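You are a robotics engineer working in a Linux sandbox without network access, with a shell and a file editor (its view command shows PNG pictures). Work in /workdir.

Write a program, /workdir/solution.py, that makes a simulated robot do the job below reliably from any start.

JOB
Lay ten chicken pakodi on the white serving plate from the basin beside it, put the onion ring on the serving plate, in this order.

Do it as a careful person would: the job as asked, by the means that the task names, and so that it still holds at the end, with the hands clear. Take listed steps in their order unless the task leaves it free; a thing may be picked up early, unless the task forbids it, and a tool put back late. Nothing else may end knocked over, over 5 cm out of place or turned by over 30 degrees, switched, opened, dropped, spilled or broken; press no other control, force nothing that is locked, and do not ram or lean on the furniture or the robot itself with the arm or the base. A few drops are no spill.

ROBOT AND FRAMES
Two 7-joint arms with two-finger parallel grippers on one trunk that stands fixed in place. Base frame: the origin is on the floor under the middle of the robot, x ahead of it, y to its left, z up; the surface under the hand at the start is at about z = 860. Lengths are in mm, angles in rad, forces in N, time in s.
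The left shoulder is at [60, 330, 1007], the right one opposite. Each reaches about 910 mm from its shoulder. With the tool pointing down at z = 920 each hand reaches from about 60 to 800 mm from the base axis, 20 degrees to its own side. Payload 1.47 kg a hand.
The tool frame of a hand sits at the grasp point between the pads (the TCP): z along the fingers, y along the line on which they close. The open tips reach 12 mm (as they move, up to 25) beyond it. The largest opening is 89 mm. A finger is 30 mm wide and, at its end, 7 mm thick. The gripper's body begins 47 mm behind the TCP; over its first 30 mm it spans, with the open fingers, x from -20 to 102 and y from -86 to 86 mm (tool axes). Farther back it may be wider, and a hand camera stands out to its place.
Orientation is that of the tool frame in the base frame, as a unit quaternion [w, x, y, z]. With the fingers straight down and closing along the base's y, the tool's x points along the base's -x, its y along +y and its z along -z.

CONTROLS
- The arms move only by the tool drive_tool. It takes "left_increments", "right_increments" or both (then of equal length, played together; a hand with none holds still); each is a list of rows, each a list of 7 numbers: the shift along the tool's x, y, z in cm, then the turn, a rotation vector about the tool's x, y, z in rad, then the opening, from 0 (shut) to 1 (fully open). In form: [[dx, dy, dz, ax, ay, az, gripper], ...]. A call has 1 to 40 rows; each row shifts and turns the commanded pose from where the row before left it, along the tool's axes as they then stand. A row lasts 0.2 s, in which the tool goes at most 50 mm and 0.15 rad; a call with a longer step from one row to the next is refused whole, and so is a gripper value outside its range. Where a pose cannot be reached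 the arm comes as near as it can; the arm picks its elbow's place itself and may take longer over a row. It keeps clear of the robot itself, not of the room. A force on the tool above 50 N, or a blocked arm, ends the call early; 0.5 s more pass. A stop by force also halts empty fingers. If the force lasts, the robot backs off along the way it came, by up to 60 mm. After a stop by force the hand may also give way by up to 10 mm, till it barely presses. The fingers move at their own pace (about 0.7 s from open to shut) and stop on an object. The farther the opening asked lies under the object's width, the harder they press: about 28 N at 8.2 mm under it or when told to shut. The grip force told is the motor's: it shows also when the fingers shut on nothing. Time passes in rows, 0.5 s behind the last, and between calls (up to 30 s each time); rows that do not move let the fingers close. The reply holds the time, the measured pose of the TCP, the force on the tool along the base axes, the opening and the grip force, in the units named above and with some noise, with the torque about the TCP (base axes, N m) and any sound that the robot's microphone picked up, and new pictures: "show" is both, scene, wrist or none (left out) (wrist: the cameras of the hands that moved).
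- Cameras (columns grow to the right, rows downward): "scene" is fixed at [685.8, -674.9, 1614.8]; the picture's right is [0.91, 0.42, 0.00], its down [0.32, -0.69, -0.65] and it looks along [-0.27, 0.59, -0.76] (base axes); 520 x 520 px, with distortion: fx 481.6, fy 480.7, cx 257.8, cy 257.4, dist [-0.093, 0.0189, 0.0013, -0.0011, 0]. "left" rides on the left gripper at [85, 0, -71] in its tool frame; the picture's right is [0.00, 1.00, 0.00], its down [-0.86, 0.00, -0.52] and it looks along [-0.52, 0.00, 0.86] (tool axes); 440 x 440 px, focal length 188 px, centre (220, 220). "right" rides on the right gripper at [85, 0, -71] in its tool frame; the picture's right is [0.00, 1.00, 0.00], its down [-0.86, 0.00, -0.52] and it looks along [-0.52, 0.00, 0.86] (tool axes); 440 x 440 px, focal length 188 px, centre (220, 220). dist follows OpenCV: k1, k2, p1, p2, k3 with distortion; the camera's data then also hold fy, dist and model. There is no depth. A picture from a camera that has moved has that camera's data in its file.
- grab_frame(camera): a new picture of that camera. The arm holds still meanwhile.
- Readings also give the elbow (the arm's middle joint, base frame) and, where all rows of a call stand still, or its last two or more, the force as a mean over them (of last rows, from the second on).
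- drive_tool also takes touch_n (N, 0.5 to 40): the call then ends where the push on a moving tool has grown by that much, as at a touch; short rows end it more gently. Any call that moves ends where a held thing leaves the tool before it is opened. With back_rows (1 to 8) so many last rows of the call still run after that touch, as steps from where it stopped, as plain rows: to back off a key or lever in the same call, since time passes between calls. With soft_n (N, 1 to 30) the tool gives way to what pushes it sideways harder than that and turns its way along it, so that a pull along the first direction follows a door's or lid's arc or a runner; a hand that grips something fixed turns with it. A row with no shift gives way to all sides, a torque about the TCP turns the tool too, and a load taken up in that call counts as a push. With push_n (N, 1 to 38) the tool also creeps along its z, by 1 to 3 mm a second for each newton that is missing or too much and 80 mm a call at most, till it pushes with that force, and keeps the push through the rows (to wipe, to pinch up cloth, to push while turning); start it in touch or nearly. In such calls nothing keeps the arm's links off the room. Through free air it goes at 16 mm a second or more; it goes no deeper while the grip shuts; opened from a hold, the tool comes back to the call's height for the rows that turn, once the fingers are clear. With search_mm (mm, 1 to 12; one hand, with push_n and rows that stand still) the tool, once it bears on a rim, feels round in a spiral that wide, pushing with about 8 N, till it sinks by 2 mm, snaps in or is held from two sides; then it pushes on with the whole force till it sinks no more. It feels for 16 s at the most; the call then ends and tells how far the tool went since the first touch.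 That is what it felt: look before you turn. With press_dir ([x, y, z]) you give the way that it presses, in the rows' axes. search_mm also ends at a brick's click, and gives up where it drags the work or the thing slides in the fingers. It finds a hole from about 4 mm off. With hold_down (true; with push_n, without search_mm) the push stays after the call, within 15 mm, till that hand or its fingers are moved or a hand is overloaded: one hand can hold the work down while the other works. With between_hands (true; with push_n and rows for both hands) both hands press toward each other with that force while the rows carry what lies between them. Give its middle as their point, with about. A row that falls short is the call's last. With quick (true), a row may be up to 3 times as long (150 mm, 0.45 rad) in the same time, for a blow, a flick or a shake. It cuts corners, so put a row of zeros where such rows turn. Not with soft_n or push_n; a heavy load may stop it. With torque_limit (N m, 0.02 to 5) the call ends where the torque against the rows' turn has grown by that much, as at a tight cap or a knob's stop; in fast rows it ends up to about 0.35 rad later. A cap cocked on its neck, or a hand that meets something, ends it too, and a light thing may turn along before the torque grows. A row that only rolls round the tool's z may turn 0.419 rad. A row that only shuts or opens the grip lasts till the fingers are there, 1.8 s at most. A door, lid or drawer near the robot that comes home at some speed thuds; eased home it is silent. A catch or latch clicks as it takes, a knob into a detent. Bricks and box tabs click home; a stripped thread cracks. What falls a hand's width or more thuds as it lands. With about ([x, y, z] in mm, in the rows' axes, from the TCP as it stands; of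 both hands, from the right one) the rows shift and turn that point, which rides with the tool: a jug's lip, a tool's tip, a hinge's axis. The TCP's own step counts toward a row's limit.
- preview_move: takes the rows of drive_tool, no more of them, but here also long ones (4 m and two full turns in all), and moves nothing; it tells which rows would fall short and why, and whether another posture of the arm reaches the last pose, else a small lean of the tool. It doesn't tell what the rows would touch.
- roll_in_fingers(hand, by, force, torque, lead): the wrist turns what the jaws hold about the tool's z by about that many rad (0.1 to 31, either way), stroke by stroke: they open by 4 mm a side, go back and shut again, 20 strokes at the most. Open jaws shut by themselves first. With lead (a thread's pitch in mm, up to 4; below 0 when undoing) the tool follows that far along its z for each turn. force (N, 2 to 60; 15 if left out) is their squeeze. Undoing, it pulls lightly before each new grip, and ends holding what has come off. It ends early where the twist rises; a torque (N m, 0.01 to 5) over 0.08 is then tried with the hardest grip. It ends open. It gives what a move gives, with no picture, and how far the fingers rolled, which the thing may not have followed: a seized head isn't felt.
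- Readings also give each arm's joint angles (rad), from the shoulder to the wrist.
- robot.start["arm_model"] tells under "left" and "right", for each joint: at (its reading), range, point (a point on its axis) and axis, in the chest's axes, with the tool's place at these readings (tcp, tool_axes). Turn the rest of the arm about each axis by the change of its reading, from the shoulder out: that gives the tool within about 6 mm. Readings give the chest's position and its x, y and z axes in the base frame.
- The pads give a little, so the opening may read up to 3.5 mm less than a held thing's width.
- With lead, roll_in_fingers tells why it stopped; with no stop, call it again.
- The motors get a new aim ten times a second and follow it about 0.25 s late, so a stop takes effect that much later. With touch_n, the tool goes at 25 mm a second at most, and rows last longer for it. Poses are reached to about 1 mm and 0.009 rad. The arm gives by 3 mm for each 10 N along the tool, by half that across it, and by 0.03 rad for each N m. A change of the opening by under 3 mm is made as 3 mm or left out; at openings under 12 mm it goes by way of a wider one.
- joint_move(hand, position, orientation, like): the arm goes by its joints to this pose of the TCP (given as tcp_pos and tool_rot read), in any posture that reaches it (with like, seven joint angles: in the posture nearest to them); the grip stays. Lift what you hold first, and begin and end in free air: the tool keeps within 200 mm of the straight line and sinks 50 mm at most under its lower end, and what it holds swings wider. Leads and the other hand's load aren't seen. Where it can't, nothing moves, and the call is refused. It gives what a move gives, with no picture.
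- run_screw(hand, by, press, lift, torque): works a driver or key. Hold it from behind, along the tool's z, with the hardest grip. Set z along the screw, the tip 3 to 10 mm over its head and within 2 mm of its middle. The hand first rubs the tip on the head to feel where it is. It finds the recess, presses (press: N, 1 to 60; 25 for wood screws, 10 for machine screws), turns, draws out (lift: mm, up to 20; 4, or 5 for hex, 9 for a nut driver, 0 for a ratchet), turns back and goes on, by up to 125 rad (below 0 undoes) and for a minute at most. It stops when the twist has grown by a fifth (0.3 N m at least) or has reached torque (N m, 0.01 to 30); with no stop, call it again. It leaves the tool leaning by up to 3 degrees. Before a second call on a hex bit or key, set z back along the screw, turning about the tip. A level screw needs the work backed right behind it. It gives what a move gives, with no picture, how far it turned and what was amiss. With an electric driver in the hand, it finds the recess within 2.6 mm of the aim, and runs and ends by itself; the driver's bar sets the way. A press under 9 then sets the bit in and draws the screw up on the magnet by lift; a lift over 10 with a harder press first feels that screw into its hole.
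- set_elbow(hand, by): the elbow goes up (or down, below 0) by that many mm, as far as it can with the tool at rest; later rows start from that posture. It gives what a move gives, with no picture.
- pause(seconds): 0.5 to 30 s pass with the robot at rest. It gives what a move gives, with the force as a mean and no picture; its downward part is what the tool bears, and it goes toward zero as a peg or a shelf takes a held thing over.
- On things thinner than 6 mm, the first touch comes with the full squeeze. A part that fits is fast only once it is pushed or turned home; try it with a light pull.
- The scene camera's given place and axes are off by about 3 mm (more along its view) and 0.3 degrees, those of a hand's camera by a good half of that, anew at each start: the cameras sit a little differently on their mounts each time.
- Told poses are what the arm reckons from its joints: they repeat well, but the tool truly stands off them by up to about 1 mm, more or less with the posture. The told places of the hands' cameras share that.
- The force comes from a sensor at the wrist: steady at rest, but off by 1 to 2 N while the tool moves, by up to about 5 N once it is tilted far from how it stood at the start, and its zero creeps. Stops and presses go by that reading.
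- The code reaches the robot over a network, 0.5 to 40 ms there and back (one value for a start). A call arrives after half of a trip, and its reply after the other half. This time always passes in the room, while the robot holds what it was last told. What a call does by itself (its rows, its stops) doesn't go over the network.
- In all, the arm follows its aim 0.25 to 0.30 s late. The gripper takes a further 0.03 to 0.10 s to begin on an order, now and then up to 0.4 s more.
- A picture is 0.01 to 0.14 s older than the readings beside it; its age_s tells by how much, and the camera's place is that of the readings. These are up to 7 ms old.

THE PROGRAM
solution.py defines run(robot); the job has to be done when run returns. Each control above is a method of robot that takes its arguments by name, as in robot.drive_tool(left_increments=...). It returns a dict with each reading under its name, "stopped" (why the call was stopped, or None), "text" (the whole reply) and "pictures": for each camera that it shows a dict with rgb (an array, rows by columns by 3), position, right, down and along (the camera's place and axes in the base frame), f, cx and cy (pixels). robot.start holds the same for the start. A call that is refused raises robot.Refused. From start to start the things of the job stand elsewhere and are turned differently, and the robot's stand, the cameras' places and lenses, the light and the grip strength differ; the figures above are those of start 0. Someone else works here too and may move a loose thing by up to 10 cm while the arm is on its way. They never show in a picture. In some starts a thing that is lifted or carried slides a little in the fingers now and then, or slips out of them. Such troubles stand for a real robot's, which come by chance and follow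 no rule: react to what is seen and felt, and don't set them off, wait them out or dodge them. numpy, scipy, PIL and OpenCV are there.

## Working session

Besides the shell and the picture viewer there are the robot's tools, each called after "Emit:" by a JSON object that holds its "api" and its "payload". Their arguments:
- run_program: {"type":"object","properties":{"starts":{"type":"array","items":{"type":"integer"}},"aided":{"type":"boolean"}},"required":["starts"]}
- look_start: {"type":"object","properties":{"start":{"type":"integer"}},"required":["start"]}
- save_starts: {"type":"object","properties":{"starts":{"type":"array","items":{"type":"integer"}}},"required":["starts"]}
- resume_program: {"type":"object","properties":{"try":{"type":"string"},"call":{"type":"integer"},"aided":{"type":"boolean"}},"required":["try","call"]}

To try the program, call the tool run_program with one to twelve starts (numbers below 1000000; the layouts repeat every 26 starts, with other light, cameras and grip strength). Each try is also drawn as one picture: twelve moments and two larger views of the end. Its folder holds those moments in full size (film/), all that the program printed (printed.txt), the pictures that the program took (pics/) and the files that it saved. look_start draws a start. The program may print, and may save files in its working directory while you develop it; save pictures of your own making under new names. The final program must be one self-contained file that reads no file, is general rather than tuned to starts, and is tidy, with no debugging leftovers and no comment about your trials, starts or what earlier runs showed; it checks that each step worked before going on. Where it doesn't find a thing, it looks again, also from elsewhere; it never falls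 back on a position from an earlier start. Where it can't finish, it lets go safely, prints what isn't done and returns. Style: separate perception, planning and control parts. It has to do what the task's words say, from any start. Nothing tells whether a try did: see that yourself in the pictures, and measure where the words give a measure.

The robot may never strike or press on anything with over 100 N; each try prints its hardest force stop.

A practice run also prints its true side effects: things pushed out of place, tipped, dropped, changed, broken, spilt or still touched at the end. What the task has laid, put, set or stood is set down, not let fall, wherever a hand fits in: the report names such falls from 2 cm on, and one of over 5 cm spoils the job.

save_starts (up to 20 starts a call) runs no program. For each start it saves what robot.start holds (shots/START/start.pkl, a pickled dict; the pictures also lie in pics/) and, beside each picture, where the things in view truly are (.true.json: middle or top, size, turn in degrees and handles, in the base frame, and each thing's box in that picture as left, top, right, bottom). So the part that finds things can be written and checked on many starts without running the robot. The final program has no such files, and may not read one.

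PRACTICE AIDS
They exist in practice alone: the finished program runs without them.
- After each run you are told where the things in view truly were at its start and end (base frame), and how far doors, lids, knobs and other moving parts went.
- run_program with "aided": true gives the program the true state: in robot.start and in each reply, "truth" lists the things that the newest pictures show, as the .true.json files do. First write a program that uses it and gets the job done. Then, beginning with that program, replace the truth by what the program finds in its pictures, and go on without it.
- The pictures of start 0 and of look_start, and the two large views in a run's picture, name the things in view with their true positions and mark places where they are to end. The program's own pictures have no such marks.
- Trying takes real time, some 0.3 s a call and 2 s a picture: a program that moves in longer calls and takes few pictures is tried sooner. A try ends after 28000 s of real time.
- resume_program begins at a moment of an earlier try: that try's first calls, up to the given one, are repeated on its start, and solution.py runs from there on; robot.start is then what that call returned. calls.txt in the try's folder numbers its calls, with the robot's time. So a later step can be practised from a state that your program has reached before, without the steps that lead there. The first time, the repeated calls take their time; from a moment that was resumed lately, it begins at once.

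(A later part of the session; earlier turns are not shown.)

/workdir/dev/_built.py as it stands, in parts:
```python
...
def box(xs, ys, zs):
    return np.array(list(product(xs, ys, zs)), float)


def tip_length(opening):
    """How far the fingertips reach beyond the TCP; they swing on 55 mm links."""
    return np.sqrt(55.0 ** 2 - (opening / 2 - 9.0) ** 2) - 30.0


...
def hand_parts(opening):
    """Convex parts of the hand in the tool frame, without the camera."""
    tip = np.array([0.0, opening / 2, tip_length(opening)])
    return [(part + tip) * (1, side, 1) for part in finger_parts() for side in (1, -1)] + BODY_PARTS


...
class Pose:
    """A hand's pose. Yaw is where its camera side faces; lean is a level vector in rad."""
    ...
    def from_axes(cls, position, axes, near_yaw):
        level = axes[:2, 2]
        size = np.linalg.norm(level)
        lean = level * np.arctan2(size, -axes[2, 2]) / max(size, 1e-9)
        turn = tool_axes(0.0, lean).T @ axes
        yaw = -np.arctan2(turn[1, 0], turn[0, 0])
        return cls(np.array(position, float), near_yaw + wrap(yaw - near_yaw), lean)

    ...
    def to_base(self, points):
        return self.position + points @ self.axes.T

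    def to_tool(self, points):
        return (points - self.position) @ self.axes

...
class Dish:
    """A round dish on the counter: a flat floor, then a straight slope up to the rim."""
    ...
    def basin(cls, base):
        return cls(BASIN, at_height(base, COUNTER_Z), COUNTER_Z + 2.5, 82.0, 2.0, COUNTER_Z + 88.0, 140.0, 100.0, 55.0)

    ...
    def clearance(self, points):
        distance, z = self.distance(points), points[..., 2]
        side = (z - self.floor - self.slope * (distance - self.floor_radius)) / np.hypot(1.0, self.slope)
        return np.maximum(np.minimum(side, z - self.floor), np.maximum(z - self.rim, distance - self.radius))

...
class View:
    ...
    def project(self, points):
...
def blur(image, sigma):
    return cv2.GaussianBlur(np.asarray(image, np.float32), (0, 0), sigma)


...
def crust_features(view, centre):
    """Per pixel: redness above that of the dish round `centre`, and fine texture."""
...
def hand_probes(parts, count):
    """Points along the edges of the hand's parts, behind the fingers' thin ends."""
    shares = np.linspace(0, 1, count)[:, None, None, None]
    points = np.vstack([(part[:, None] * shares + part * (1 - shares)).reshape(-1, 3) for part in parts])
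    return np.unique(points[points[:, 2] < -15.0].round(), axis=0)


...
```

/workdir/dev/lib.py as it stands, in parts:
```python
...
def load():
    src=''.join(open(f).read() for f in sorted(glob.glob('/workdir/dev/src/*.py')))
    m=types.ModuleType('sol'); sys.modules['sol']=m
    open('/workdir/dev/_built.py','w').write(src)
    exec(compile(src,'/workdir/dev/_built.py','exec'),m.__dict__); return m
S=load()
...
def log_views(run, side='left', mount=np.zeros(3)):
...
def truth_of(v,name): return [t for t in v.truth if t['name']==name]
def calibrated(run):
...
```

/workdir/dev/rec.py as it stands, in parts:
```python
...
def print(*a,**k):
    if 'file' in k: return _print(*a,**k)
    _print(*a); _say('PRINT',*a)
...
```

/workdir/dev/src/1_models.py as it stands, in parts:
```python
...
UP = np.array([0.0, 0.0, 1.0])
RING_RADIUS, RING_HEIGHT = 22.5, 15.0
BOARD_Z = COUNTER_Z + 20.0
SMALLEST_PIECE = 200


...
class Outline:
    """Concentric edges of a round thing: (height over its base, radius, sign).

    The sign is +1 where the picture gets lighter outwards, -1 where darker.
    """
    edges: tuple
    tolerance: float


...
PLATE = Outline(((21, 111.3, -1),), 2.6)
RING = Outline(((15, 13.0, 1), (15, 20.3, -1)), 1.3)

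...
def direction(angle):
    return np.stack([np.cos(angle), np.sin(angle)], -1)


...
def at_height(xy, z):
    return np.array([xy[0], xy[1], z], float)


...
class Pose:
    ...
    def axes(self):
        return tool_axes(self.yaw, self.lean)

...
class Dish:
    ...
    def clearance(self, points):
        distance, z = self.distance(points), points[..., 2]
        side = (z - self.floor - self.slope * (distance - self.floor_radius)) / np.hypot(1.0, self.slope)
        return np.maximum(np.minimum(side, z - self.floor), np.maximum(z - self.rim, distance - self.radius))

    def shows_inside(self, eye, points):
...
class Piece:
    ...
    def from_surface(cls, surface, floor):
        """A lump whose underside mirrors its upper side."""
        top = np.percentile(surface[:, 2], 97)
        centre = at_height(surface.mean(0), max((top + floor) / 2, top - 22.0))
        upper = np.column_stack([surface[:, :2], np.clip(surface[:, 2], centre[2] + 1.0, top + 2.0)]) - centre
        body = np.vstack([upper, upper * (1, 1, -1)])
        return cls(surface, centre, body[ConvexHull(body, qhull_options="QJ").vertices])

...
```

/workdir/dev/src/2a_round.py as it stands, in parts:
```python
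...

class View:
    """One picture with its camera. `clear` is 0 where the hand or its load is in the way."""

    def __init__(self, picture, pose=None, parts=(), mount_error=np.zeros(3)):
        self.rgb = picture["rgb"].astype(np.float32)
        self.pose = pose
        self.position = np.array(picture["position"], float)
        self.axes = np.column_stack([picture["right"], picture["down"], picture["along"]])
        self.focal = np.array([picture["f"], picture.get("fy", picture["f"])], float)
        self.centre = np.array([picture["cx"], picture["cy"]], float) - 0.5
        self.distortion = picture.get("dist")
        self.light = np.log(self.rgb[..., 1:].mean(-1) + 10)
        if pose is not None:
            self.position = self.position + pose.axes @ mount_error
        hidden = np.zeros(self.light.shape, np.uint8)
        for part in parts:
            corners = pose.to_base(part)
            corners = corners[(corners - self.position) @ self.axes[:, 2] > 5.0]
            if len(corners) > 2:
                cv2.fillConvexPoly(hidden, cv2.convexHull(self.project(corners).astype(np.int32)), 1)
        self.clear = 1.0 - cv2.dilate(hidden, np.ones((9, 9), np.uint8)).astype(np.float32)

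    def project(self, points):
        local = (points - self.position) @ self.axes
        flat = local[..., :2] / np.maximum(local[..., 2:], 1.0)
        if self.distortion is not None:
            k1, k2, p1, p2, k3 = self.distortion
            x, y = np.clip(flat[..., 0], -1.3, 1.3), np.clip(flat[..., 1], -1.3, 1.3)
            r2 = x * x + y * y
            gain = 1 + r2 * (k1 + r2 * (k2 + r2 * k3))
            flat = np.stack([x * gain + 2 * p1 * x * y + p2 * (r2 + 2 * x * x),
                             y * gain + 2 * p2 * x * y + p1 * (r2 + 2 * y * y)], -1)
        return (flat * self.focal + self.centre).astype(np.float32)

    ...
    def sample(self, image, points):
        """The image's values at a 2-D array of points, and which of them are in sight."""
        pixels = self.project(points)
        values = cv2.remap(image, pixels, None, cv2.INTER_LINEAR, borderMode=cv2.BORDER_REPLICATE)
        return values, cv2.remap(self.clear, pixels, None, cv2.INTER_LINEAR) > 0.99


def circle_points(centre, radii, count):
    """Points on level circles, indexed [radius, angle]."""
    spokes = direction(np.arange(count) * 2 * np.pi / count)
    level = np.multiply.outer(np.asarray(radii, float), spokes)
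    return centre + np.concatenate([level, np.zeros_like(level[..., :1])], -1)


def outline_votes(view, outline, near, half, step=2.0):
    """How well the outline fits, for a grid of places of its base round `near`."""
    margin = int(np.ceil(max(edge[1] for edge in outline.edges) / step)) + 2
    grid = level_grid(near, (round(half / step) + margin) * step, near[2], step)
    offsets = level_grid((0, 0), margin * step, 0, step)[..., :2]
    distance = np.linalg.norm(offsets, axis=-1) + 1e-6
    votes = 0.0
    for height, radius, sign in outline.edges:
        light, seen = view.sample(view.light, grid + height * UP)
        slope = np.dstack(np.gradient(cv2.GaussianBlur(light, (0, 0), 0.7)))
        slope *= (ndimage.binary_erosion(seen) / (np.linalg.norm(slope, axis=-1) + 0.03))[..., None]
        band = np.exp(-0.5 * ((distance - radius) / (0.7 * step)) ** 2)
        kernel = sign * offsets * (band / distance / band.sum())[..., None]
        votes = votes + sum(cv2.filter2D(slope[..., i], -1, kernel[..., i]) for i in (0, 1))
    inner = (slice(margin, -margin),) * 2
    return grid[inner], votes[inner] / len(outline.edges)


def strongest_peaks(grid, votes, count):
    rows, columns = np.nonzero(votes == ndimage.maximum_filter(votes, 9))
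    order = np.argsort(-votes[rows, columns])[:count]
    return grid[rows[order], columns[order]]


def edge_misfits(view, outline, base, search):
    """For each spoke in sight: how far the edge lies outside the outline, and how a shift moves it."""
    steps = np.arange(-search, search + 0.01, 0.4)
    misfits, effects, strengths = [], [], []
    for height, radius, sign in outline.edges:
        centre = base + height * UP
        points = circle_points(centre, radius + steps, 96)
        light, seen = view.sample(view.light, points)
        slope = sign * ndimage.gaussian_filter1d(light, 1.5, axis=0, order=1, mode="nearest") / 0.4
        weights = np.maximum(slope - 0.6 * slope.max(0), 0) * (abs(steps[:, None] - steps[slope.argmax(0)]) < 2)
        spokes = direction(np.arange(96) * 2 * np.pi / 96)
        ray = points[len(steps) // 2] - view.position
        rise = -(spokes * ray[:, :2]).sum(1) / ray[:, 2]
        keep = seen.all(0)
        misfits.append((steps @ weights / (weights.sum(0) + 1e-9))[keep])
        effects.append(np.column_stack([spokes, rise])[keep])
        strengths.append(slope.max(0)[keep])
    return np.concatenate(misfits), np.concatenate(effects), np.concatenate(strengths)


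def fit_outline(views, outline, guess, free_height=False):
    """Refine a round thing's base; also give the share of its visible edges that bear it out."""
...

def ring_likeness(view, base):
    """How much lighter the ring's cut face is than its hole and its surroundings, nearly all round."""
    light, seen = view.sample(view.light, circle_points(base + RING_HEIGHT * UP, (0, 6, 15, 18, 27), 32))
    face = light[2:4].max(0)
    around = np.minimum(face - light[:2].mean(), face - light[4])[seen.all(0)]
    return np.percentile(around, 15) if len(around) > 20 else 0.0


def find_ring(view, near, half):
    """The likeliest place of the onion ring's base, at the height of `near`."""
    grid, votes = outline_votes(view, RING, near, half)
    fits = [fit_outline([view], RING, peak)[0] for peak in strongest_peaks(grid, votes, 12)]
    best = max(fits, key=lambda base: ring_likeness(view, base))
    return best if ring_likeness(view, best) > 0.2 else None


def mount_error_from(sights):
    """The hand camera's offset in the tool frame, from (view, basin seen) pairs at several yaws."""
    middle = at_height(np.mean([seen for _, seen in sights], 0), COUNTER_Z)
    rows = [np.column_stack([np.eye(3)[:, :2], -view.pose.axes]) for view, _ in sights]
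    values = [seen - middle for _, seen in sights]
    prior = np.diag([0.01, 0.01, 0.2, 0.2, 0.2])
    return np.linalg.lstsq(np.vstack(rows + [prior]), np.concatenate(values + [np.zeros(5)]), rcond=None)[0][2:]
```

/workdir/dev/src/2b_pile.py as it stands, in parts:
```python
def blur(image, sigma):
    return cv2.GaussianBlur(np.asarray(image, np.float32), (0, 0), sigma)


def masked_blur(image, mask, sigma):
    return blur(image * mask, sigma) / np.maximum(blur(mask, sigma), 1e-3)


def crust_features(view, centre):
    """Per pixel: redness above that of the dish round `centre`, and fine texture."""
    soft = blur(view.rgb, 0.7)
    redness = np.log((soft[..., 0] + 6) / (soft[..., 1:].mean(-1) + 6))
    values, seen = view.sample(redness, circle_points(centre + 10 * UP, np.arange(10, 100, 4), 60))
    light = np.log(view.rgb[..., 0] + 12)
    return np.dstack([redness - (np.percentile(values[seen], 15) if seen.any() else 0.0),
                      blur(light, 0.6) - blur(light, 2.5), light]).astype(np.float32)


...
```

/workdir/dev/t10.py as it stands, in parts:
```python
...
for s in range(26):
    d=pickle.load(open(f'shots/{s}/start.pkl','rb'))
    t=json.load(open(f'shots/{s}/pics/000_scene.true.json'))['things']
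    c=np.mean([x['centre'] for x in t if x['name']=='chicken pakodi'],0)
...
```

Emit:
{"api": "run_program", "payload": {"starts": [0], "aided": true}}

```text
start 0: the program ran to its end; ended at 398 s after 281 calls; force stops 0; side effects: onion ring was dropped, not set down; onion ring was let fall 10 cm into its place; picture: runs/013_start0/film.png
truly, at the start (base frame, mm): serving plate middle [612.0, 201.0, 871.0], turned -84.0 degrees; chicken pakodi middle [676.0, -124.0, 877.0], turned 43.0 degrees; chicken pakodi middle [619.0, -43.0, 875.0], turned -157.0 degrees; chicken pakodi middle [567.0, -114.0, 875.0], turned -50.0 degrees; chicken pakodi middle [650.0, -68.0, 876.0], turned 155.0 degrees; chicken pakodi middle [569.0, -48.0, 876.0], turned -117.0 degrees; chicken pakodi middle [621.0, -124.0, 873.0], turned -9.0 degrees; chicken pakodi middle [606.0, -16.0, 885.0], turned -156.0 degrees; chicken pakodi middle [578.0, -148.0, 879.0], turned 1.0 degrees; chicken pakodi middle [654.0, -102.0, 883.0], turned 55.0 degrees; chicken pakodi middle [594.0, -107.0, 875.0], turned 61.0 degrees; chicken pakodi middle [647.0, -157.0, 880.0], turned 21.0 degrees; chicken pakodi middle [673.0, -43.0, 883.0], turned 135.0 degrees; onion ring middle [548.0, -423.0, 887.0], turned -93.0 degrees; pakodi basin middle [619.0, -88.0, 904.0], turned -88.0 degrees; onion slice middle [607.0, -323.0, 882.0], turned -137.0 degrees
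truly, at the end (base frame, mm): serving plate middle [612.0, 201.0, 871.0], turned -83.0 degrees; chicken pakodi middle [678.0, -126.0, 877.0], turned 40.0 degrees; chicken pakodi middle [622.0, -41.0, 875.0], turned -162.0 degrees; chicken pakodi middle [569.0, -118.0, 875.0], turned -41.0 degrees; chicken pakodi middle [652.0, -69.0, 876.0], turned 154.0 degrees; chicken pakodi middle [593.0, -81.0, 876.0], turned -95.0 degrees; chicken pakodi middle [609.0, -15.0, 885.0], turned -160.0 degrees; chicken pakodi middle [578.0, -150.0, 878.0], turned -4.0 degrees; chicken pakodi middle [659.0, -103.0, 883.0], turned 57.0 degrees; chicken pakodi middle [647.0, -157.0, 879.0], turned 23.0 degrees; chicken pakodi middle [675.0, -44.0, 884.0], turned 134.0 degrees; onion ring middle [606.0, -83.0, 885.0], turned -69.0 degrees; pakodi basin middle [619.0, -88.0, 904.0], turned -88.0 degrees; onion slice middle [607.0, -323.0, 882.0], turned -137.0 degrees; middle table drawer middle [428.0, -80.0, 743.0], slid to 0.0 (shut 0.0, open 330.0); onion slice middle [645.0, -353.0, 886.0], turned 173.0 degrees
truly, parts that move: middle table drawer slides from 0 (shut) to 330 (open) mm: 0 at the start, 0 to 0 on the way, 0 at the end; left table drawer slides from 0 (shut) to 330 (open) mm: 0 at the start, 0 to 0 on the way, 0 at the end; back burner knob turns from 0 (shut) to 150 (open) degrees: 0 at the start, 0 to 0 on the way, 0 at the end
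stray views 0
stray views 0.8
stray views -0.8
ring
ring [ 547.56748775 -422.44975488  881.04895605] 0.9288194444444444
ring at hover [ 547.79433459 -422.47993294  881.04895605]
{'name': 'onion ring', 'centre': [581.0, 169.0, 872.0], 'size': [45.0, 43.0, 15.0], 'yaw': -35.0, 'tilt': 0, 'foot_top_z': [865.0, 880.0]}
{'name': 'onion ring', 'centre': [477.0, 13.0, 867.0], 'size': [45.0, 43.0, 15.0], 'yaw': -29.0, 'tilt': 0, 'foot_top_z': [860.0, 875.0]}
{'name': 'onion ring', 'centre': [606.0, -83.0, 885.0], 'size': [45.0, 43.0, 15.0], 'yaw': -69.0, 'tilt': 44, 'foot_top_z': [858.0, 911.0]}
real time 1149
```

```bash
cd /workdir && cat runs/013_start0/trace.txt | cut -c1-150 && python - <<'E'
import sys; sys.path.insert(0,'dev')
from lib import *
V,log,b,m,s=calibrated('013_start0')
print([v.call for v in V][-32:])
VR,_=log_views('013_start0','right'); print([v.call for v in VR])
for v in V[-30:-10:4]:
    print(v.call,[(t['centre'],t['size']) for t in truth_of(v,'chicken pakodi') if np.linalg.norm(np.array(t['centre'])[:2]-b[:2])>100])
E
```

```text
[14] PLATE [612.7 201.1] n=0 area 0
[22] basin [620.3 -87.6] n=12 area 13886
[23]     elbow left 44 [196.0, 180.9, 1225.9]
[23]   grasp [ 595. -106.  873.] score 4.5 open 41 lean [-0.02 -0.13] w 34 at [-9.  2. -4.]
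[23]   rake [ 595. -106.  873.] score 8.5 open 41 lean [-0.02 -0.13] by [ 6. 23.  0.]
[27]     enter False -7.7
[36] basin [620.4 -87.6] n=12 area 13966
[37]     elbow left 33 [198.0, 186.0, 1228.0]
[37]   grasp [ 595. -107.  873.] score 4.4 open 41 lean [-0.02 -0.13] w 34 at [-9.  2. -4.]
[37]   rake [570. -53. 879.] score 8.4 open 40 lean [ 0. -0.] by [ 17. -17.  -4.]
[41]     enter True 0.0
[52] basin [620.4 -87.7] n=12 area 13925
[53]     elbow left 32 [200.0, 189.0, 1228.1]
[53]   grasp [581. -60. 880.] score 7.8 open 43 lean [-0.12 -0.05] w 38 at [  5.   3. -10.]
[63] basin [620.2 -87.7] n=12 area 13845
[64]     elbow left 32 [200.0, 187.1, 1227.9]
[64]   grasp [ 595. -106.  874.] score 5.0 open 40 lean [ 0.2  -0.16] w 34 at [-9.  2. -5.]
[64]   rake [580. -60. 879.] score 7.0 open 63 lean [ 0. -0.] by [ -6. -23.  -4.]
[68]     enter True 0.1
[79] basin [620.3 -87.7] n=12 area 13962
[80]     elbow left 31 [198.0, 186.9, 1229.1]
[80]   grasp [ 595. -106.  873.] score 5.2 open 41 lean [-0.02 -0.13] w 35 at [-9.  2. -4.]
[84]     enter True 0.2
[86]     take True w 33.1
[96] basin [620.5 -87.7] n=11 area 13262
[97]     elbow left 32 [200.8, 190.1, 1228.0]
[97]   grasp [570. -78. 880.] score 8.0 open 49 lean [-0.12 -0.05] w 42 at [ -0.   0. -10.]
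[101]     enter True -0.0
[103]     take True w 41.7
[113] basin [620.3 -87.7] n=10 area 11733
[114]     elbow left 31 [204.1, 195.0, 1230.1]
[114]   grasp [ 567. -116.  873.] score 7.6 open 39 lean [ 0. -0.] w 33 at [ 9.  0. -7.]
[118]     enter False -9.9
[119]     take False w 38.6
[127] basin [620.4 -87.6] n=10 area 11741
[128]     elbow left 31 [206.0, 196.0, 1228.9]
[128]   grasp [ 568. -118.  873.] score 2.9 open 32 lean [-0.03 -0.13] w 25 at [-0.  2. -5.]
[128]   rake [ 568. -118.  873.] score 9.7 open 44 lean [-0.03 -0.13] by [21. 12.  0.]
[132]     enter False -10.7
[141] basin [620.5 -87.7] n=10 area 11875
[141]   grasp [ 569. -118.  873.] score 2.4 open 34 lean [-0.05 -0.25] w 28 at [-0.  1. -2.]
[141]   rake [ 569. -118.  873.] score 9.5 open 33 lean [-0.03 -0.13] by [21. 12.  0.]
[145]     enter False -10.2
[154] basin [620.5 -87.7] n=10 area 11791
[154]   grasp [ 571. -118.  873.] score 4.7 open 30 lean [-0.03 -0.13] w 23 at [ 5.  2. -5.]
[154]   rake [ 629. -123.  874.] score 4.1 open 45 lean [ 0.1  -0.24] by [-23.  40.   0.]
[158]     enter True -2.5
[169] basin [620.6 -87.8] n=10 area 11794
[169]   grasp [610. -83. 874.] score 7.5 open 48 lean [-0.02 -0.13] w 41 at [ 5.  1. -4.]
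[173]     enter True 0.4
[175]     take True w 39.8
[177] PRINT stray views 0
[185] PRINT stray views 0.8
[193] PRINT stray views -0.8
[207] PLATE [613.1 201.3] n=0 area 0
[207] PRINT ring
[222] PRINT ring [ 547.56748775 -422.44975488  881.04895605] 0.9288194444444444
[222]   grasp [ 548. -422.  889.] score 8.1 open 57 lean [ 0.13 -0.02] w 45 at [-0. -0. -2.]
[224] PRINT ring at hover [ 547.79433459 -422.47993294  881.04895605]
[226]     enter True 0.3
[228]     take True w 42.5
[234]     set_down True dz -0.1
[240] PLATE [612.  200.4] n=0 area 0
[248] PRINT {'name': 'onion ring', 'centre': [581.0, 169.0, 872.0], 'size': [45.0, 43.0, 15.0], 'yaw': -35.0, 'tilt': 0, 'foot_top_z': [865.0, 880.0]}
[248]   grasp [581. 169. 872.] score 8.1 open 57 lean [-0.1  -0.09] w 45 at [-0. -0. -2.]
[252]     enter True 0.2
[254]     take True w 42.5
[264] PRINT {'name': 'onion ring', 'centre': [477.0, 13.0, 867.0], 'size': [45.0, 43.0, 15.0], 'yaw': -29.0, 'tilt': 0, 'foot_top_z': [860.0, 875.0]}
[264]   grasp [477.  13. 867.] score 9.2 open 57 lean [ 0. -0.] w 45 at [ 4.  0. -4.]
[268]     enter True 0.0
[270]     take True w 41.3
[282] PRINT {'name': 'onion ring', 'centre': [606.0, -83.0, 885.0], 'size': [45.0, 43.0, 15.0], 'yaw': -69.0, 'tilt': 44, 'foot_top_z': [858.0, 911.0]
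[178, 180, 182, 184, 186, 188, 190, 192, 194, 196, 198, 200, 202, 204, 206, 242, 244, 246, 247, 249, 254, 258, 260, 262, 263, 265, 270, 274, 276, 278, 280, 281]
[209, 211, 213, 215, 217, 219, 221, 223, 229, 235, 237, 239]
182 [([551.0, 62.0, 872.0], [63.0, 42.0, 38.0]), ([605.0, 46.0, 871.0], [36.0, 27.0, 24.0])]
190 [([551.0, 62.0, 872.0], [63.0, 42.0, 38.0]), ([605.0, 46.0, 871.0], [36.0, 27.0, 24.0])]
198 [([551.0, 62.0, 872.0], [63.0, 42.0, 38.0]), ([605.0, 46.0, 871.0], [36.0, 27.0, 24.0])]
206 [([551.0, 62.0, 872.0], [63.0, 42.0, 38.0]), ([605.0, 46.0, 871.0], [36.0, 27.0, 24.0])]
247 [([551.0, 62.0, 872.0], [63.0, 42.0, 38.0]), ([605.0, 46.0, 871.0], [36.0, 27.0, 24.0])]
```

View /workdir/runs/013_start0/film.png

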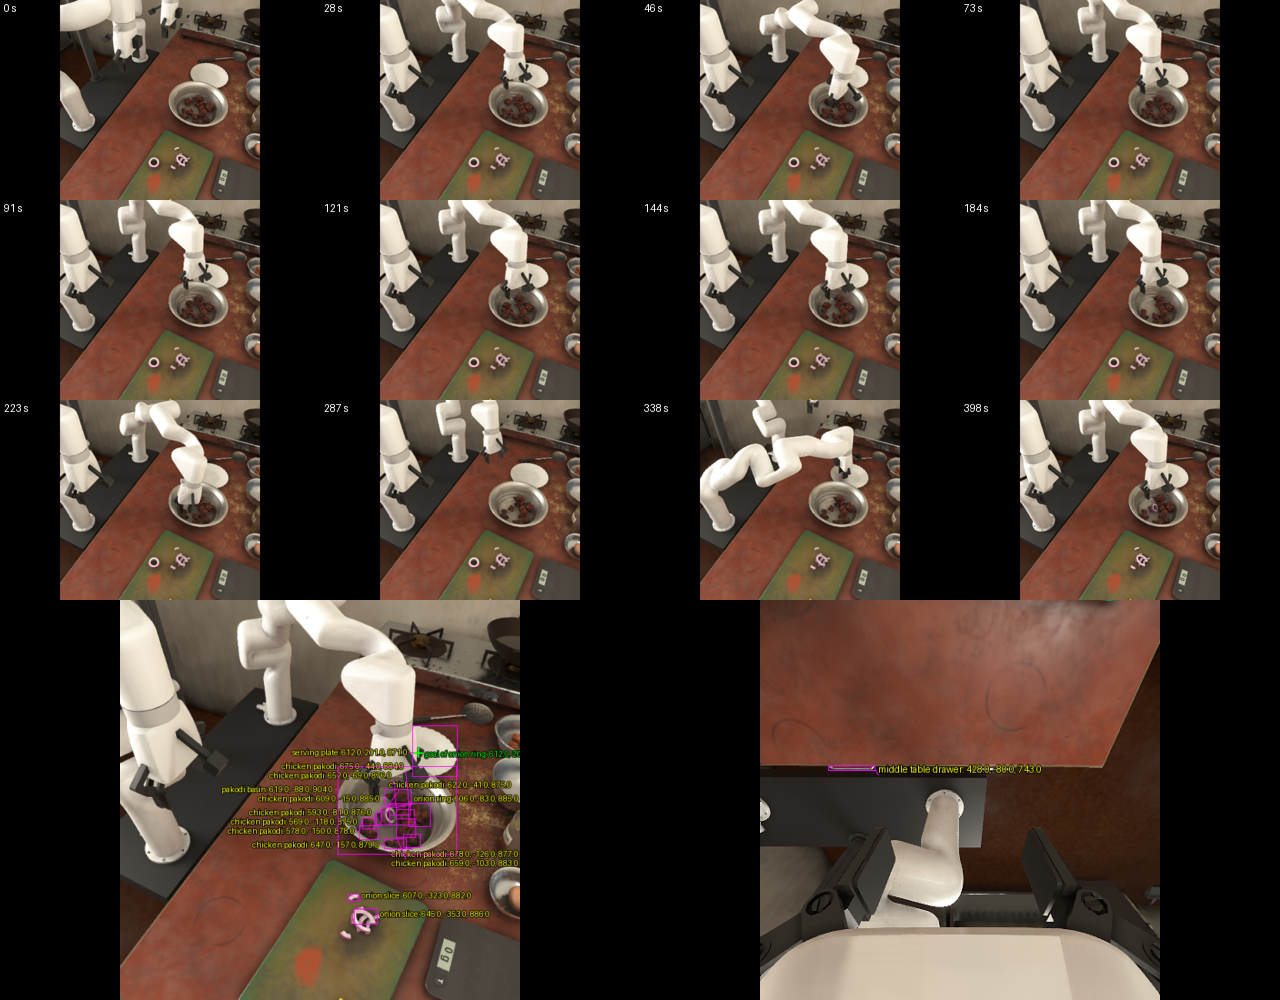

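```bash
cd /workdir && python - <<'E'
import sys; sys.path.insert(0,'dev')
from lib import *
V,log,b,m,s=calibrated('013_start0')
print(b,m)
ims=[]
for c in (26,40,117,131,144,157):
    n,k,r=log[c]; p=log[c-1][2]
    print(c,len(k['left_increments']),r['stopped'],r['left_tcp_pos'],'F',r['left_force'],'T',r['left_wrist_torque'],'prevF',p['left_force'],p['left_wrist_torque'],r['left_width'])
    w,x,y,z=r['left_tool_rot']; ax=Rotation.from_quat([x,y,z,w]).as_matrix(); P=S.Pose.from_axes(r['left_tcp_pos'],ax,0)
    D=S.Dish.basin(b); pts=P.to_base(S.hand_probes(S.hand_parts(r['left_width'])+[S.CAMERA_HOUSING],6)); cl=D.clearance(pts)
    print('   yaw %.2f'%P.yaw,P.lean.round(2),'dish clearance %.1f'%cl.min(),P.to_tool(pts[cl.argmin()]).round(), 'tips z',(P.to_base(np.array([0,0,S.tip_length(r['left_width'])])))[2].round(1))
    v=[v for v in V if v.call<c][-1]
    v0=[v for v in V if v.call<c][-5]
    im=cv2.resize(v0.rgb.astype(np.uint8),None,fx=4,fy=4,interpolation=cv2.INTER_CUBIC)
    for jaw in (1,-1):
        q=P.to_base(S.box((-16,16),(jaw*r['left_width']/2,jaw*(r['left_width']/2+7)),(S.tip_length(r['left_width']),)))
        cv2.polylines(im,[cv2.convexHull(((v0.project(q)+.5)*4).astype(np.int32))],True,(0,255,0),1)
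    cx,cy=((v0.project(P.position)+.5)*4).astype(int); ims.append(im[cy-200:cy+200,cx-200:cx+200])
cv2.imwrite('dev/a.png',np.vstack([np.hstack(ims[:3]),np.hstack(ims[3:6])])[...,::-1])
E
```

```text
[620.43168663 -87.37843108 860.        ] [ 0.07451547  0.5236187  -1.74171389]
26 13 stopped in row 12 (left hand): the force on the tool changed by as much as was asked; the commanded pose now lies on the row's line, as far along as the tool got [603.2, -102.7, 901.3] F [-0.4, -0.1, 0.2] T [-0.01, -0.01, -0.01] prevF [-0.2, 0.1, 0.1] [-0.01, -0.02, 0.0] 41.3
   yaw -0.26 [-0.03 -0.13] dish clearance 38.5 [103.  14. -67.] tips z 877.7
40 13 None [571.9, -54.1, 911.8] F [0.0, -0.1, 0.3] T [0.01, 0.0, 0.0] prevF [0.2, 0.0, 0.2] [-0.01, 0.03, 0.0] 40.2
   yaw 0.79 [0. 0.] dish clearance 7.0 [ -8. -60. -41.] tips z 887.9
117 13 stopped in row 11 (left hand): the force on the tool changed by as much as was asked; the commanded pose now lies on the row's line, as far along as the tool got [572.4, -108.2, 900.6] F [0.0, 0.2, -0.1] T [-0.04, 0.0, 0.0] prevF [0.0, 0.3, 0.0] [-0.05, 0.0, 0.0] 38.6
   yaw -2.10 [ 0. -0.] dish clearance 12.9 [ 30.  52. -47.] tips z 876.6
131 13 stopped in row 11 (left hand): the force on the tool changed by as much as was asked; the commanded pose now lies on the row's line, as far along as the tool got [575.4, -110.8, 902.7] F [-0.2, 0.2, -0.2] T [-0.05, -0.01, 0.01] prevF [0.0, 0.1, -0.4] [-0.03, 0.0, 0.01] 43.7
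   yaw -1.05 [-0.03 -0.13] dish clearance 11.6 [ -8.  69. -49.] tips z 879.4
144 13 stopped in row 11 (left hand): the force on the tool changed by as much as was asked; the commanded pose now lies on the row's line, as far along as the tool got [570.4, -113.6, 903.1] F [0.0, 0.2, -0.5] T [-0.04, 0.01, 0.01] prevF [-0.3, 0.4, -0.2] [-0.07, -0.04, 0.01] 32.4
   yaw -1.05 [-0.03 -0.13] dish clearance 10.7 [ -8.  66. -51.] tips z 878.8
157 13 stopped in row 13 (left hand): the force on the tool changed by as much as was asked; the commanded pose now lies on the row's line, as far along as the tool got [619.5, -118.1, 898.8] F [0.0, 0.4, 0.2] T [-0.05, 0.01, 0.01] prevF [-0.1, 0.1, -0.2] [-0.04, -0.02, 0.02] 44.9
   yaw 0.52 [ 0.09 -0.24] dish clearance 33.0 [113. -14. -85.] tips z 876.2
```

View /workdir/dev/a.png

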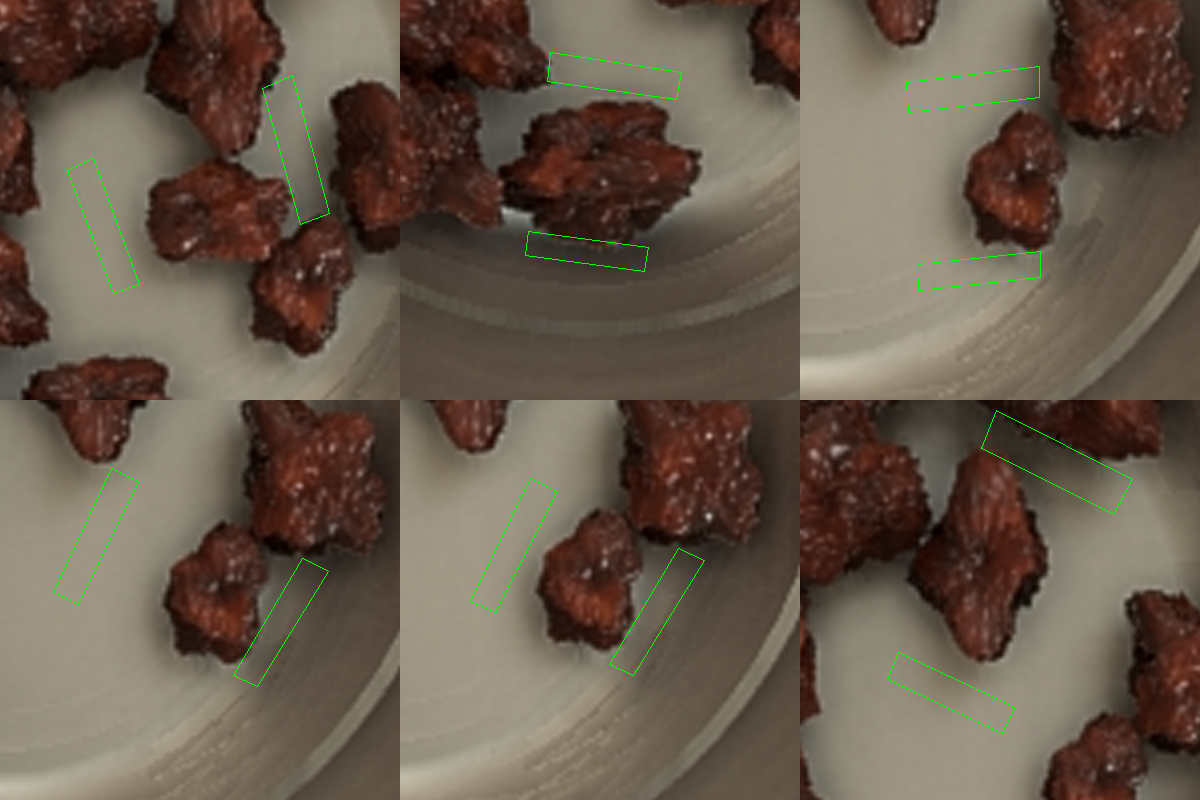

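```bash
cd /workdir && python - <<'E'
import sys; sys.path.insert(0,'dev')
from lib import *
V,log,b,m,s=calibrated('013_start0')
for c in (53,54,55): print(c,log[c][0],log[c][2].get('stopped'),log[c][2].get('left_tcp_pos'))
VR,_=log_views('013_start0','right')
g=lambda c:[v for v in V+VR if v.call==c][0].rgb.astype(np.uint8)
cv2.imwrite('dev/a.png',np.vstack([np.hstack([g(c) for c in r]) for r in ((54,178,186),(217,235,258),(274,229,223))])[...,::-1])
E
```

```text
53 drive_tool None [584.3, -58.6, 953.5]
54 grab_frame None None
55 drive_tool None [564.7, -46.1, 979.6]
```

View /workdir/dev/a.png

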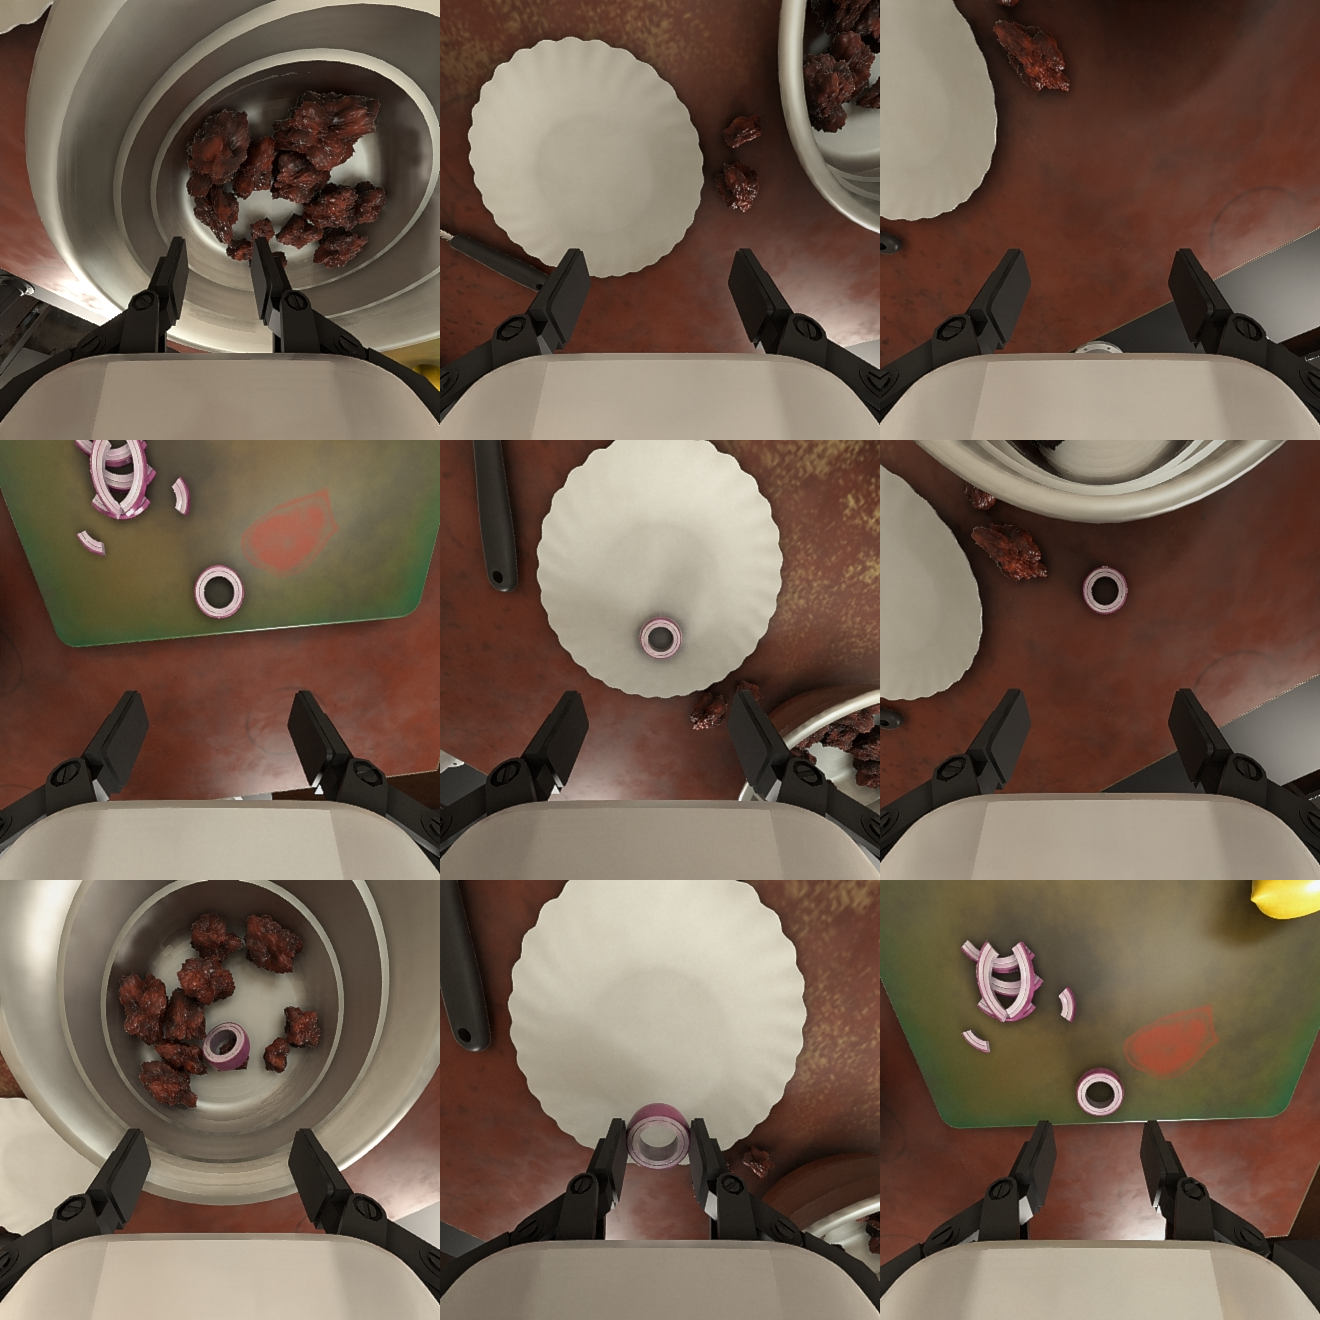

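```bash
cd /workdir && python - <<'E'
import sys; sys.path.insert(0,'dev')
from lib import *
V,log,b,m,s=calibrated('013_start0')
VR,_=log_views('013_start0','right')
G=lambda c:[v for v in V+VR if v.call==c][0]
def u8(x,lo,hi): return np.repeat(np.clip((x-lo)/(hi-lo)*255,0,255).astype(np.uint8)[...,None],3,2)
row1=[];row2=[];row3=[]
for c in (217,235,258,274):
    v=G(c); soft=S.blur(v.rgb,0.7)
    row1.append(u8(np.log((soft[...,2]+10)/(soft[...,1]+10)),-.3,.2)[:330,50:380])
for c in (178,186,194,258):
    v=G(c); f=S.crust_features(v,b)
    row2.append(u8(np.sqrt(S.blur(f[...,1]**2,1.5)),0,.1)[:330,50:380])
    row3.append(v.rgb.astype(np.uint8)[:330,50:380])
cv2.imwrite('dev/a.png',np.vstack([np.hstack(r) for r in (row1,row2,row3)])[...,::-1])
E
```

```text
(no output)
```

View /workdir/dev/a.png

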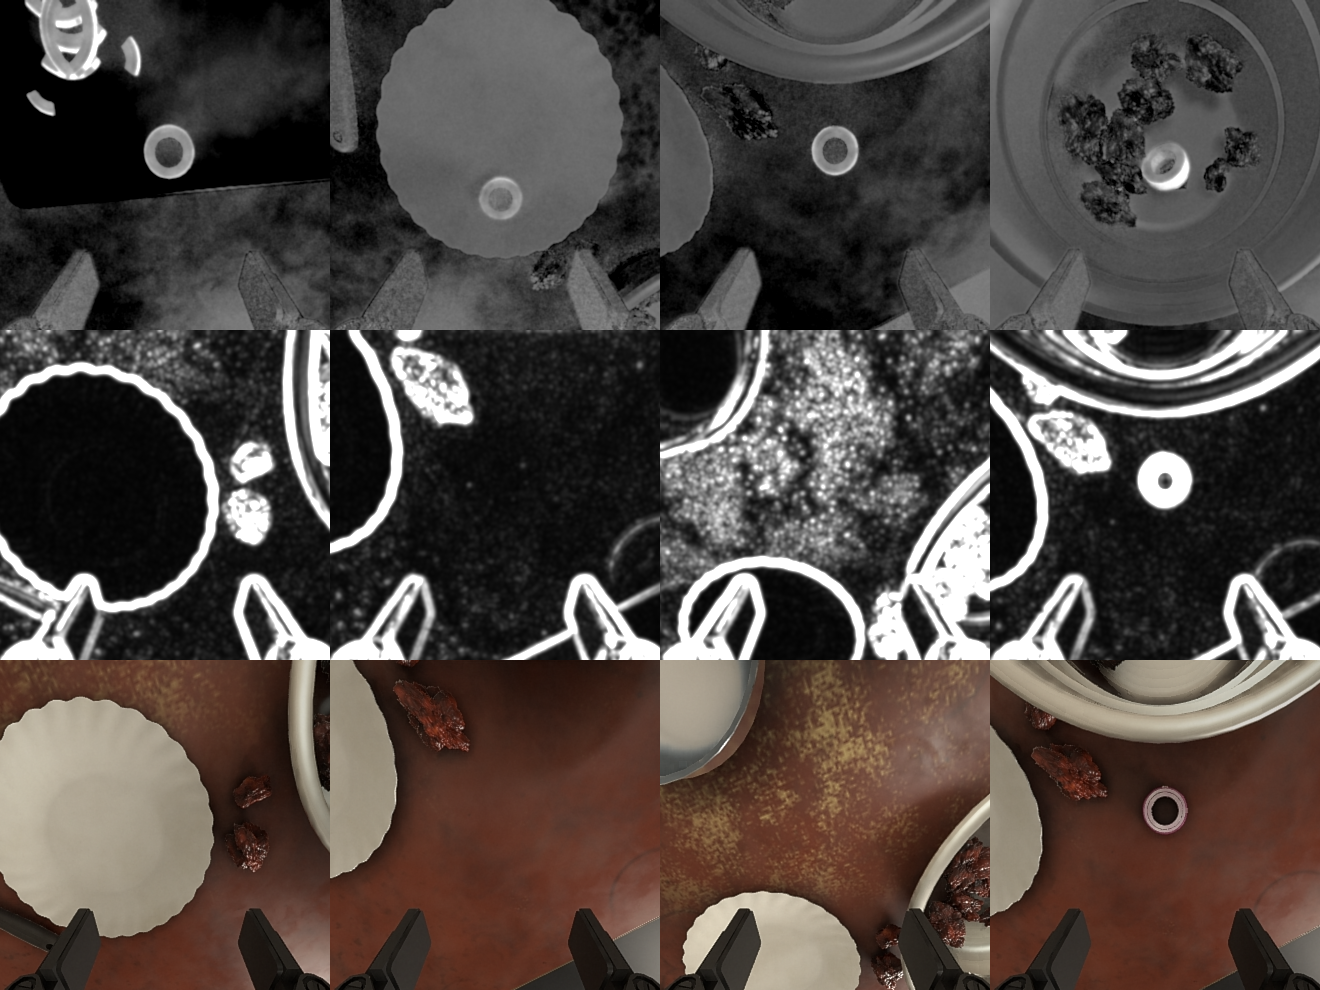

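```bash
cd /workdir && python - <<'E'
p='dev/src/1_models.py'; s=open(p).read()
s=s.replace('''    The sign is +1 where the picture gets lighter outwards, -1 where darker.
    """
    edges: tuple
    tolerance: float
''','''    The sign is +1 where the picture's channel rises outwards, -1 where it falls.
    """
    edges: tuple
    tolerance: float
    channel: str = "light"
''')
s=s.replace('RING = Outline(((15, 13.0, 1), (15, 20.3, -1)), 1.3)','RING = Outline(((11, 12.5, 1), (7.5, 23.0, -1)), 2.5, "pink")')
s=s.replace('''        return np.maximum(np.minimum(side, z - self.floor), np.maximum(z - self.rim, distance - self.radius))
''','''        inside, under_rim = np.minimum(side, z - self.floor), np.minimum(-side, self.rim - z) - DISH_WALL
        return np.maximum.reduce([inside, under_rim, z - self.rim, distance - self.radius])

    @property
    def body(self):
        """Points that enclose the dish."""
        spokes = direction(np.arange(36) * np.pi / 18)
        levels = ((self.floor_radius + DISH_WALL, self.base[2]), (self.radius, self.rim))
        return np.array([at_height(self.base[:2] + radius * spoke, z) for radius, z in levels for spoke in spokes])
''')
s=s.replace('SMALLEST_PIECE = 200\n','DISH_WALL = 12.0\nSMALLEST_PIECE = 200\n')
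s=s.replace('''        body = np.vstack([upper, upper * (1, 1, -1)])
''','''        upper[:, :2] *= 1.0 + CRUMBS / np.linalg.norm(upper[:, :2], axis=1, keepdims=True).clip(5.0)
        body = np.vstack([upper, upper * (1, 1, -1)])
''').replace('SMALLEST_PIECE = 200\n','SMALLEST_PIECE, CRUMBS = 200, 0.8\n')
open(p,'w').write(s)

p='dev/src/2a_round.py'; s=open(p).read()
a=s.index('        self.light = np.log'); b=s.index('    def project')
s=s[:a]+'''        self.clear = np.ones(self.rgb.shape[:2], np.float32)
        if pose is not None:
            self.position = self.position + pose.axes @ mount_error
        for part in parts:
            self.hide(pose.to_base(part))

    @cached_property
    def light(self):
        return np.log(self.rgb[..., 1:].mean(-1) + 10)

    @cached_property
    def pink(self):
        """Blue over green: of all that is on the counter, only red onion has more blue."""
        soft = blur(self.rgb, 0.6)
        return 4.0 * np.log((soft[..., 2] + 15) / (soft[..., 1] + 15))

    def hide(self, body):
        """Mark what a convex body covers as out of sight."""
        corners = body[(body - self.position) @ self.axes[:, 2] > 5.0]
        if len(corners) > 2:
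            outline = cv2.convexHull(self.project(corners).astype(np.int32))
            cv2.fillConvexPoly(self.clear, outline, 0.0)
            cv2.polylines(self.clear, [outline], True, 0.0, 8)

'''+s[b:]
s=s.replace('class View:','''def blur(image, sigma):
    return cv2.GaussianBlur(np.asarray(image, np.float32), (0, 0), sigma)


def masked_blur(image, mask, sigma):
    return blur(image * mask, sigma) / np.maximum(blur(mask, sigma), 1e-3)


class View:''')
s=s.replace('light, seen = view.sample(view.light, grid + height * UP)\n        slope = np.dstack(np.gradient(cv2.GaussianBlur(light, (0, 0), 0.7)))','values, seen = view.sample(getattr(view, outline.channel), grid + height * UP)\n        slope = np.dstack(np.gradient(blur(values, 0.7)))')
s=s.replace('light, seen = view.sample(view.light, points)\n        slope = sign * ndimage.gaussian_filter1d(light,','values, seen = view.sample(getattr(view, outline.channel), points)\n        slope = sign * ndimage.gaussian_filter1d(values,')
a=s.index('def ring_likeness'); b=s.index('def mount_error_from')
s=s[:a]+'''def ring_likeness(view, base):
    """How much pinker the ring's wall is than what lies round it, nearly all round, and than its hole."""
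    pink, seen = view.sample(view.pink, circle_points(base + RING_HEIGHT / 2 * UP, (3, 7, 15, 18, 21, 30), 32))
    wall, spokes = pink[2:5].max(0), seen.all(0)
    if spokes.sum() < 20:
        return 0.0
    return min(np.percentile((wall - pink[5])[spokes], 15), np.percentile(wall[spokes], 15) - pink[:2].min())


def find_ring(view, near, half):
    """The likeliest place of the onion ring's base, at the height of `near`."""
    grid, votes = outline_votes(view, RING, near, half)
    fits = [fit_outline([view], RING, peak)[0] for peak in strongest_peaks(grid, votes, 12)]
    best = max(fits, key=lambda base: ring_likeness(view, base))
    return best if ring_likeness(view, best) > 0.2 else None


def crossing(eyes, points):
    """The place nearest to all the lines of sight from the eyes through the points."""
    rays = np.array(points) - eyes
    across = [np.eye(3) - np.outer(ray, ray) / (ray @ ray) for ray in rays]
    return np.linalg.solve(sum(across), sum(matrix @ eye for matrix, eye in zip(across, eyes)))


'''+s[b:]
open(p,'w').write(s)
p='dev/src/2b_pile.py'; s=open(p).read()
s=s[s.index('def crust_features'):]
open(p,'w').write(s)
E
cat > dev/t22.py <<'E'
import sys; sys.path.insert(0,'/workdir/dev')
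from lib import *
import json
def cands(v,near,half):
    grid,votes=S.outline_votes(v,S.RING,near,half)
    fits=[S.fit_outline([v],S.RING,p)[0] for p in S.strongest_peaks(grid,votes,12)]
    return [(S.ring_likeness(v,f),f,i) for i,f in enumerate(fits)]
def rep(name,v,near,half,true):
    c=cands(v,near,half); good=[x for x in c if np.linalg.norm(x[1][:2]-true[:2])<18]; bad=[x for x in c if np.linalg.norm(x[1][:2]-true[:2])>=18]
    g=max(good,key=lambda x:x[0]) if good else None
    return '%s: %s/%.2f'%(name,'--' if g is None else '%.2f#%d'%(g[0],g[2]),max(x[0] for x in bad))
out=[]
for s in range(26):
    d=pickle.load(open(f'shots/{s}/start.pkl','rb'))
    t=[x for x in json.load(open(f'shots/{s}/pics/000_scene.true.json'))['things'] if x['name']=='onion ring'][0]
    out.append(rep(s,S.View(d['pictures']['scene']),np.array([520,-100,880.]),560,np.array(t['centre'])))
print(' | '.join(out))
V,log,b,m,s=calibrated('013_start0'); VR,_=log_views('013_start0','right')
for calls in ((217,219,221),(235,237,239),(242,244,246),(258,260,262),(274,276,278,280)):
    vs=[v for v in V+VR if v.call in calls]; t=np.array(truth_of(vs[0],'onion ring')[0]['centre'])
    near=S.at_height(t,872.)
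    print([rep(v.call,v,near,130,t) for v in vs])
    f=[S.find_ring(v,near,130) for v in vs]
    ok=[(v.position,x+7.5*S.UP) for v,x in zip(vs,f) if x is not None]
    if len(ok)>1: print('   ',t,(S.crossing(np.array([o[0] for o in ok]),[o[1] for o in ok])-t).round(1))
E
python dev/t22.py
```

```text
0: 1.34#0/0.31 | 1: 1.13#0/0.33 | 2: 0.35#0/0.16 | 3: 0.14#0/0.13 | 4: 1.50#0/0.44 | 5: 1.72#0/0.68 | 6: 1.64#0/0.27 | 7: 0.07#0/0.14 | 8: 0.23#0/0.55 | 9: 1.34#0/0.33 | 10: 1.62#0/0.85 | 11: 0.10#0/0.18 | 12: 0.33#0/0.18 | 13: 1.36#0/0.36 | 14: 0.12#0/0.38 | 15: 0.22#0/0.16 | 16: -0.02#0/0.08 | 17: --/0.35 | 18: 1.73#0/0.57 | 19: 0.08#0/0.12 | 20: 1.47#0/0.45 | 21: 0.33#0/0.10 | 22: 1.45#0/0.42 | 23: 0.93#0/0.36 | 24: 0.24#0/0.19 | 25: 0.97#0/0.39
['217: 0.81#0/0.55', '219: 0.47#0/0.04', '221: 0.85#0/1.08']
    [ 548. -423.  887.] [  1.4   8.6 112.8]
['235: 0.33#0/0.06', '237: 0.33#0/0.04', '239: 0.30#0/0.07']
    [581. 169. 872.] [-0.6  1.1  4.6]
['242: 0.36#0/0.03', '244: 0.36#0/0.03', '246: 0.28#0/0.04']
    [581. 169. 872.] [ 0.8 -0.1  5.2]
['258: 0.66#0/0.03', '260: 0.69#0/0.04', '262: 0.59#0/0.04']
    [477.  13. 867.] [ 0.9 -0.4  2.4]
['274: 0.38#0/0.04', '276: 0.32#0/0.03', '278: 0.41#0/-0.00', '280: 0.45#0/0.07']
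    [606. -83. 885.] [ 1.  -0.1  6.4]
```

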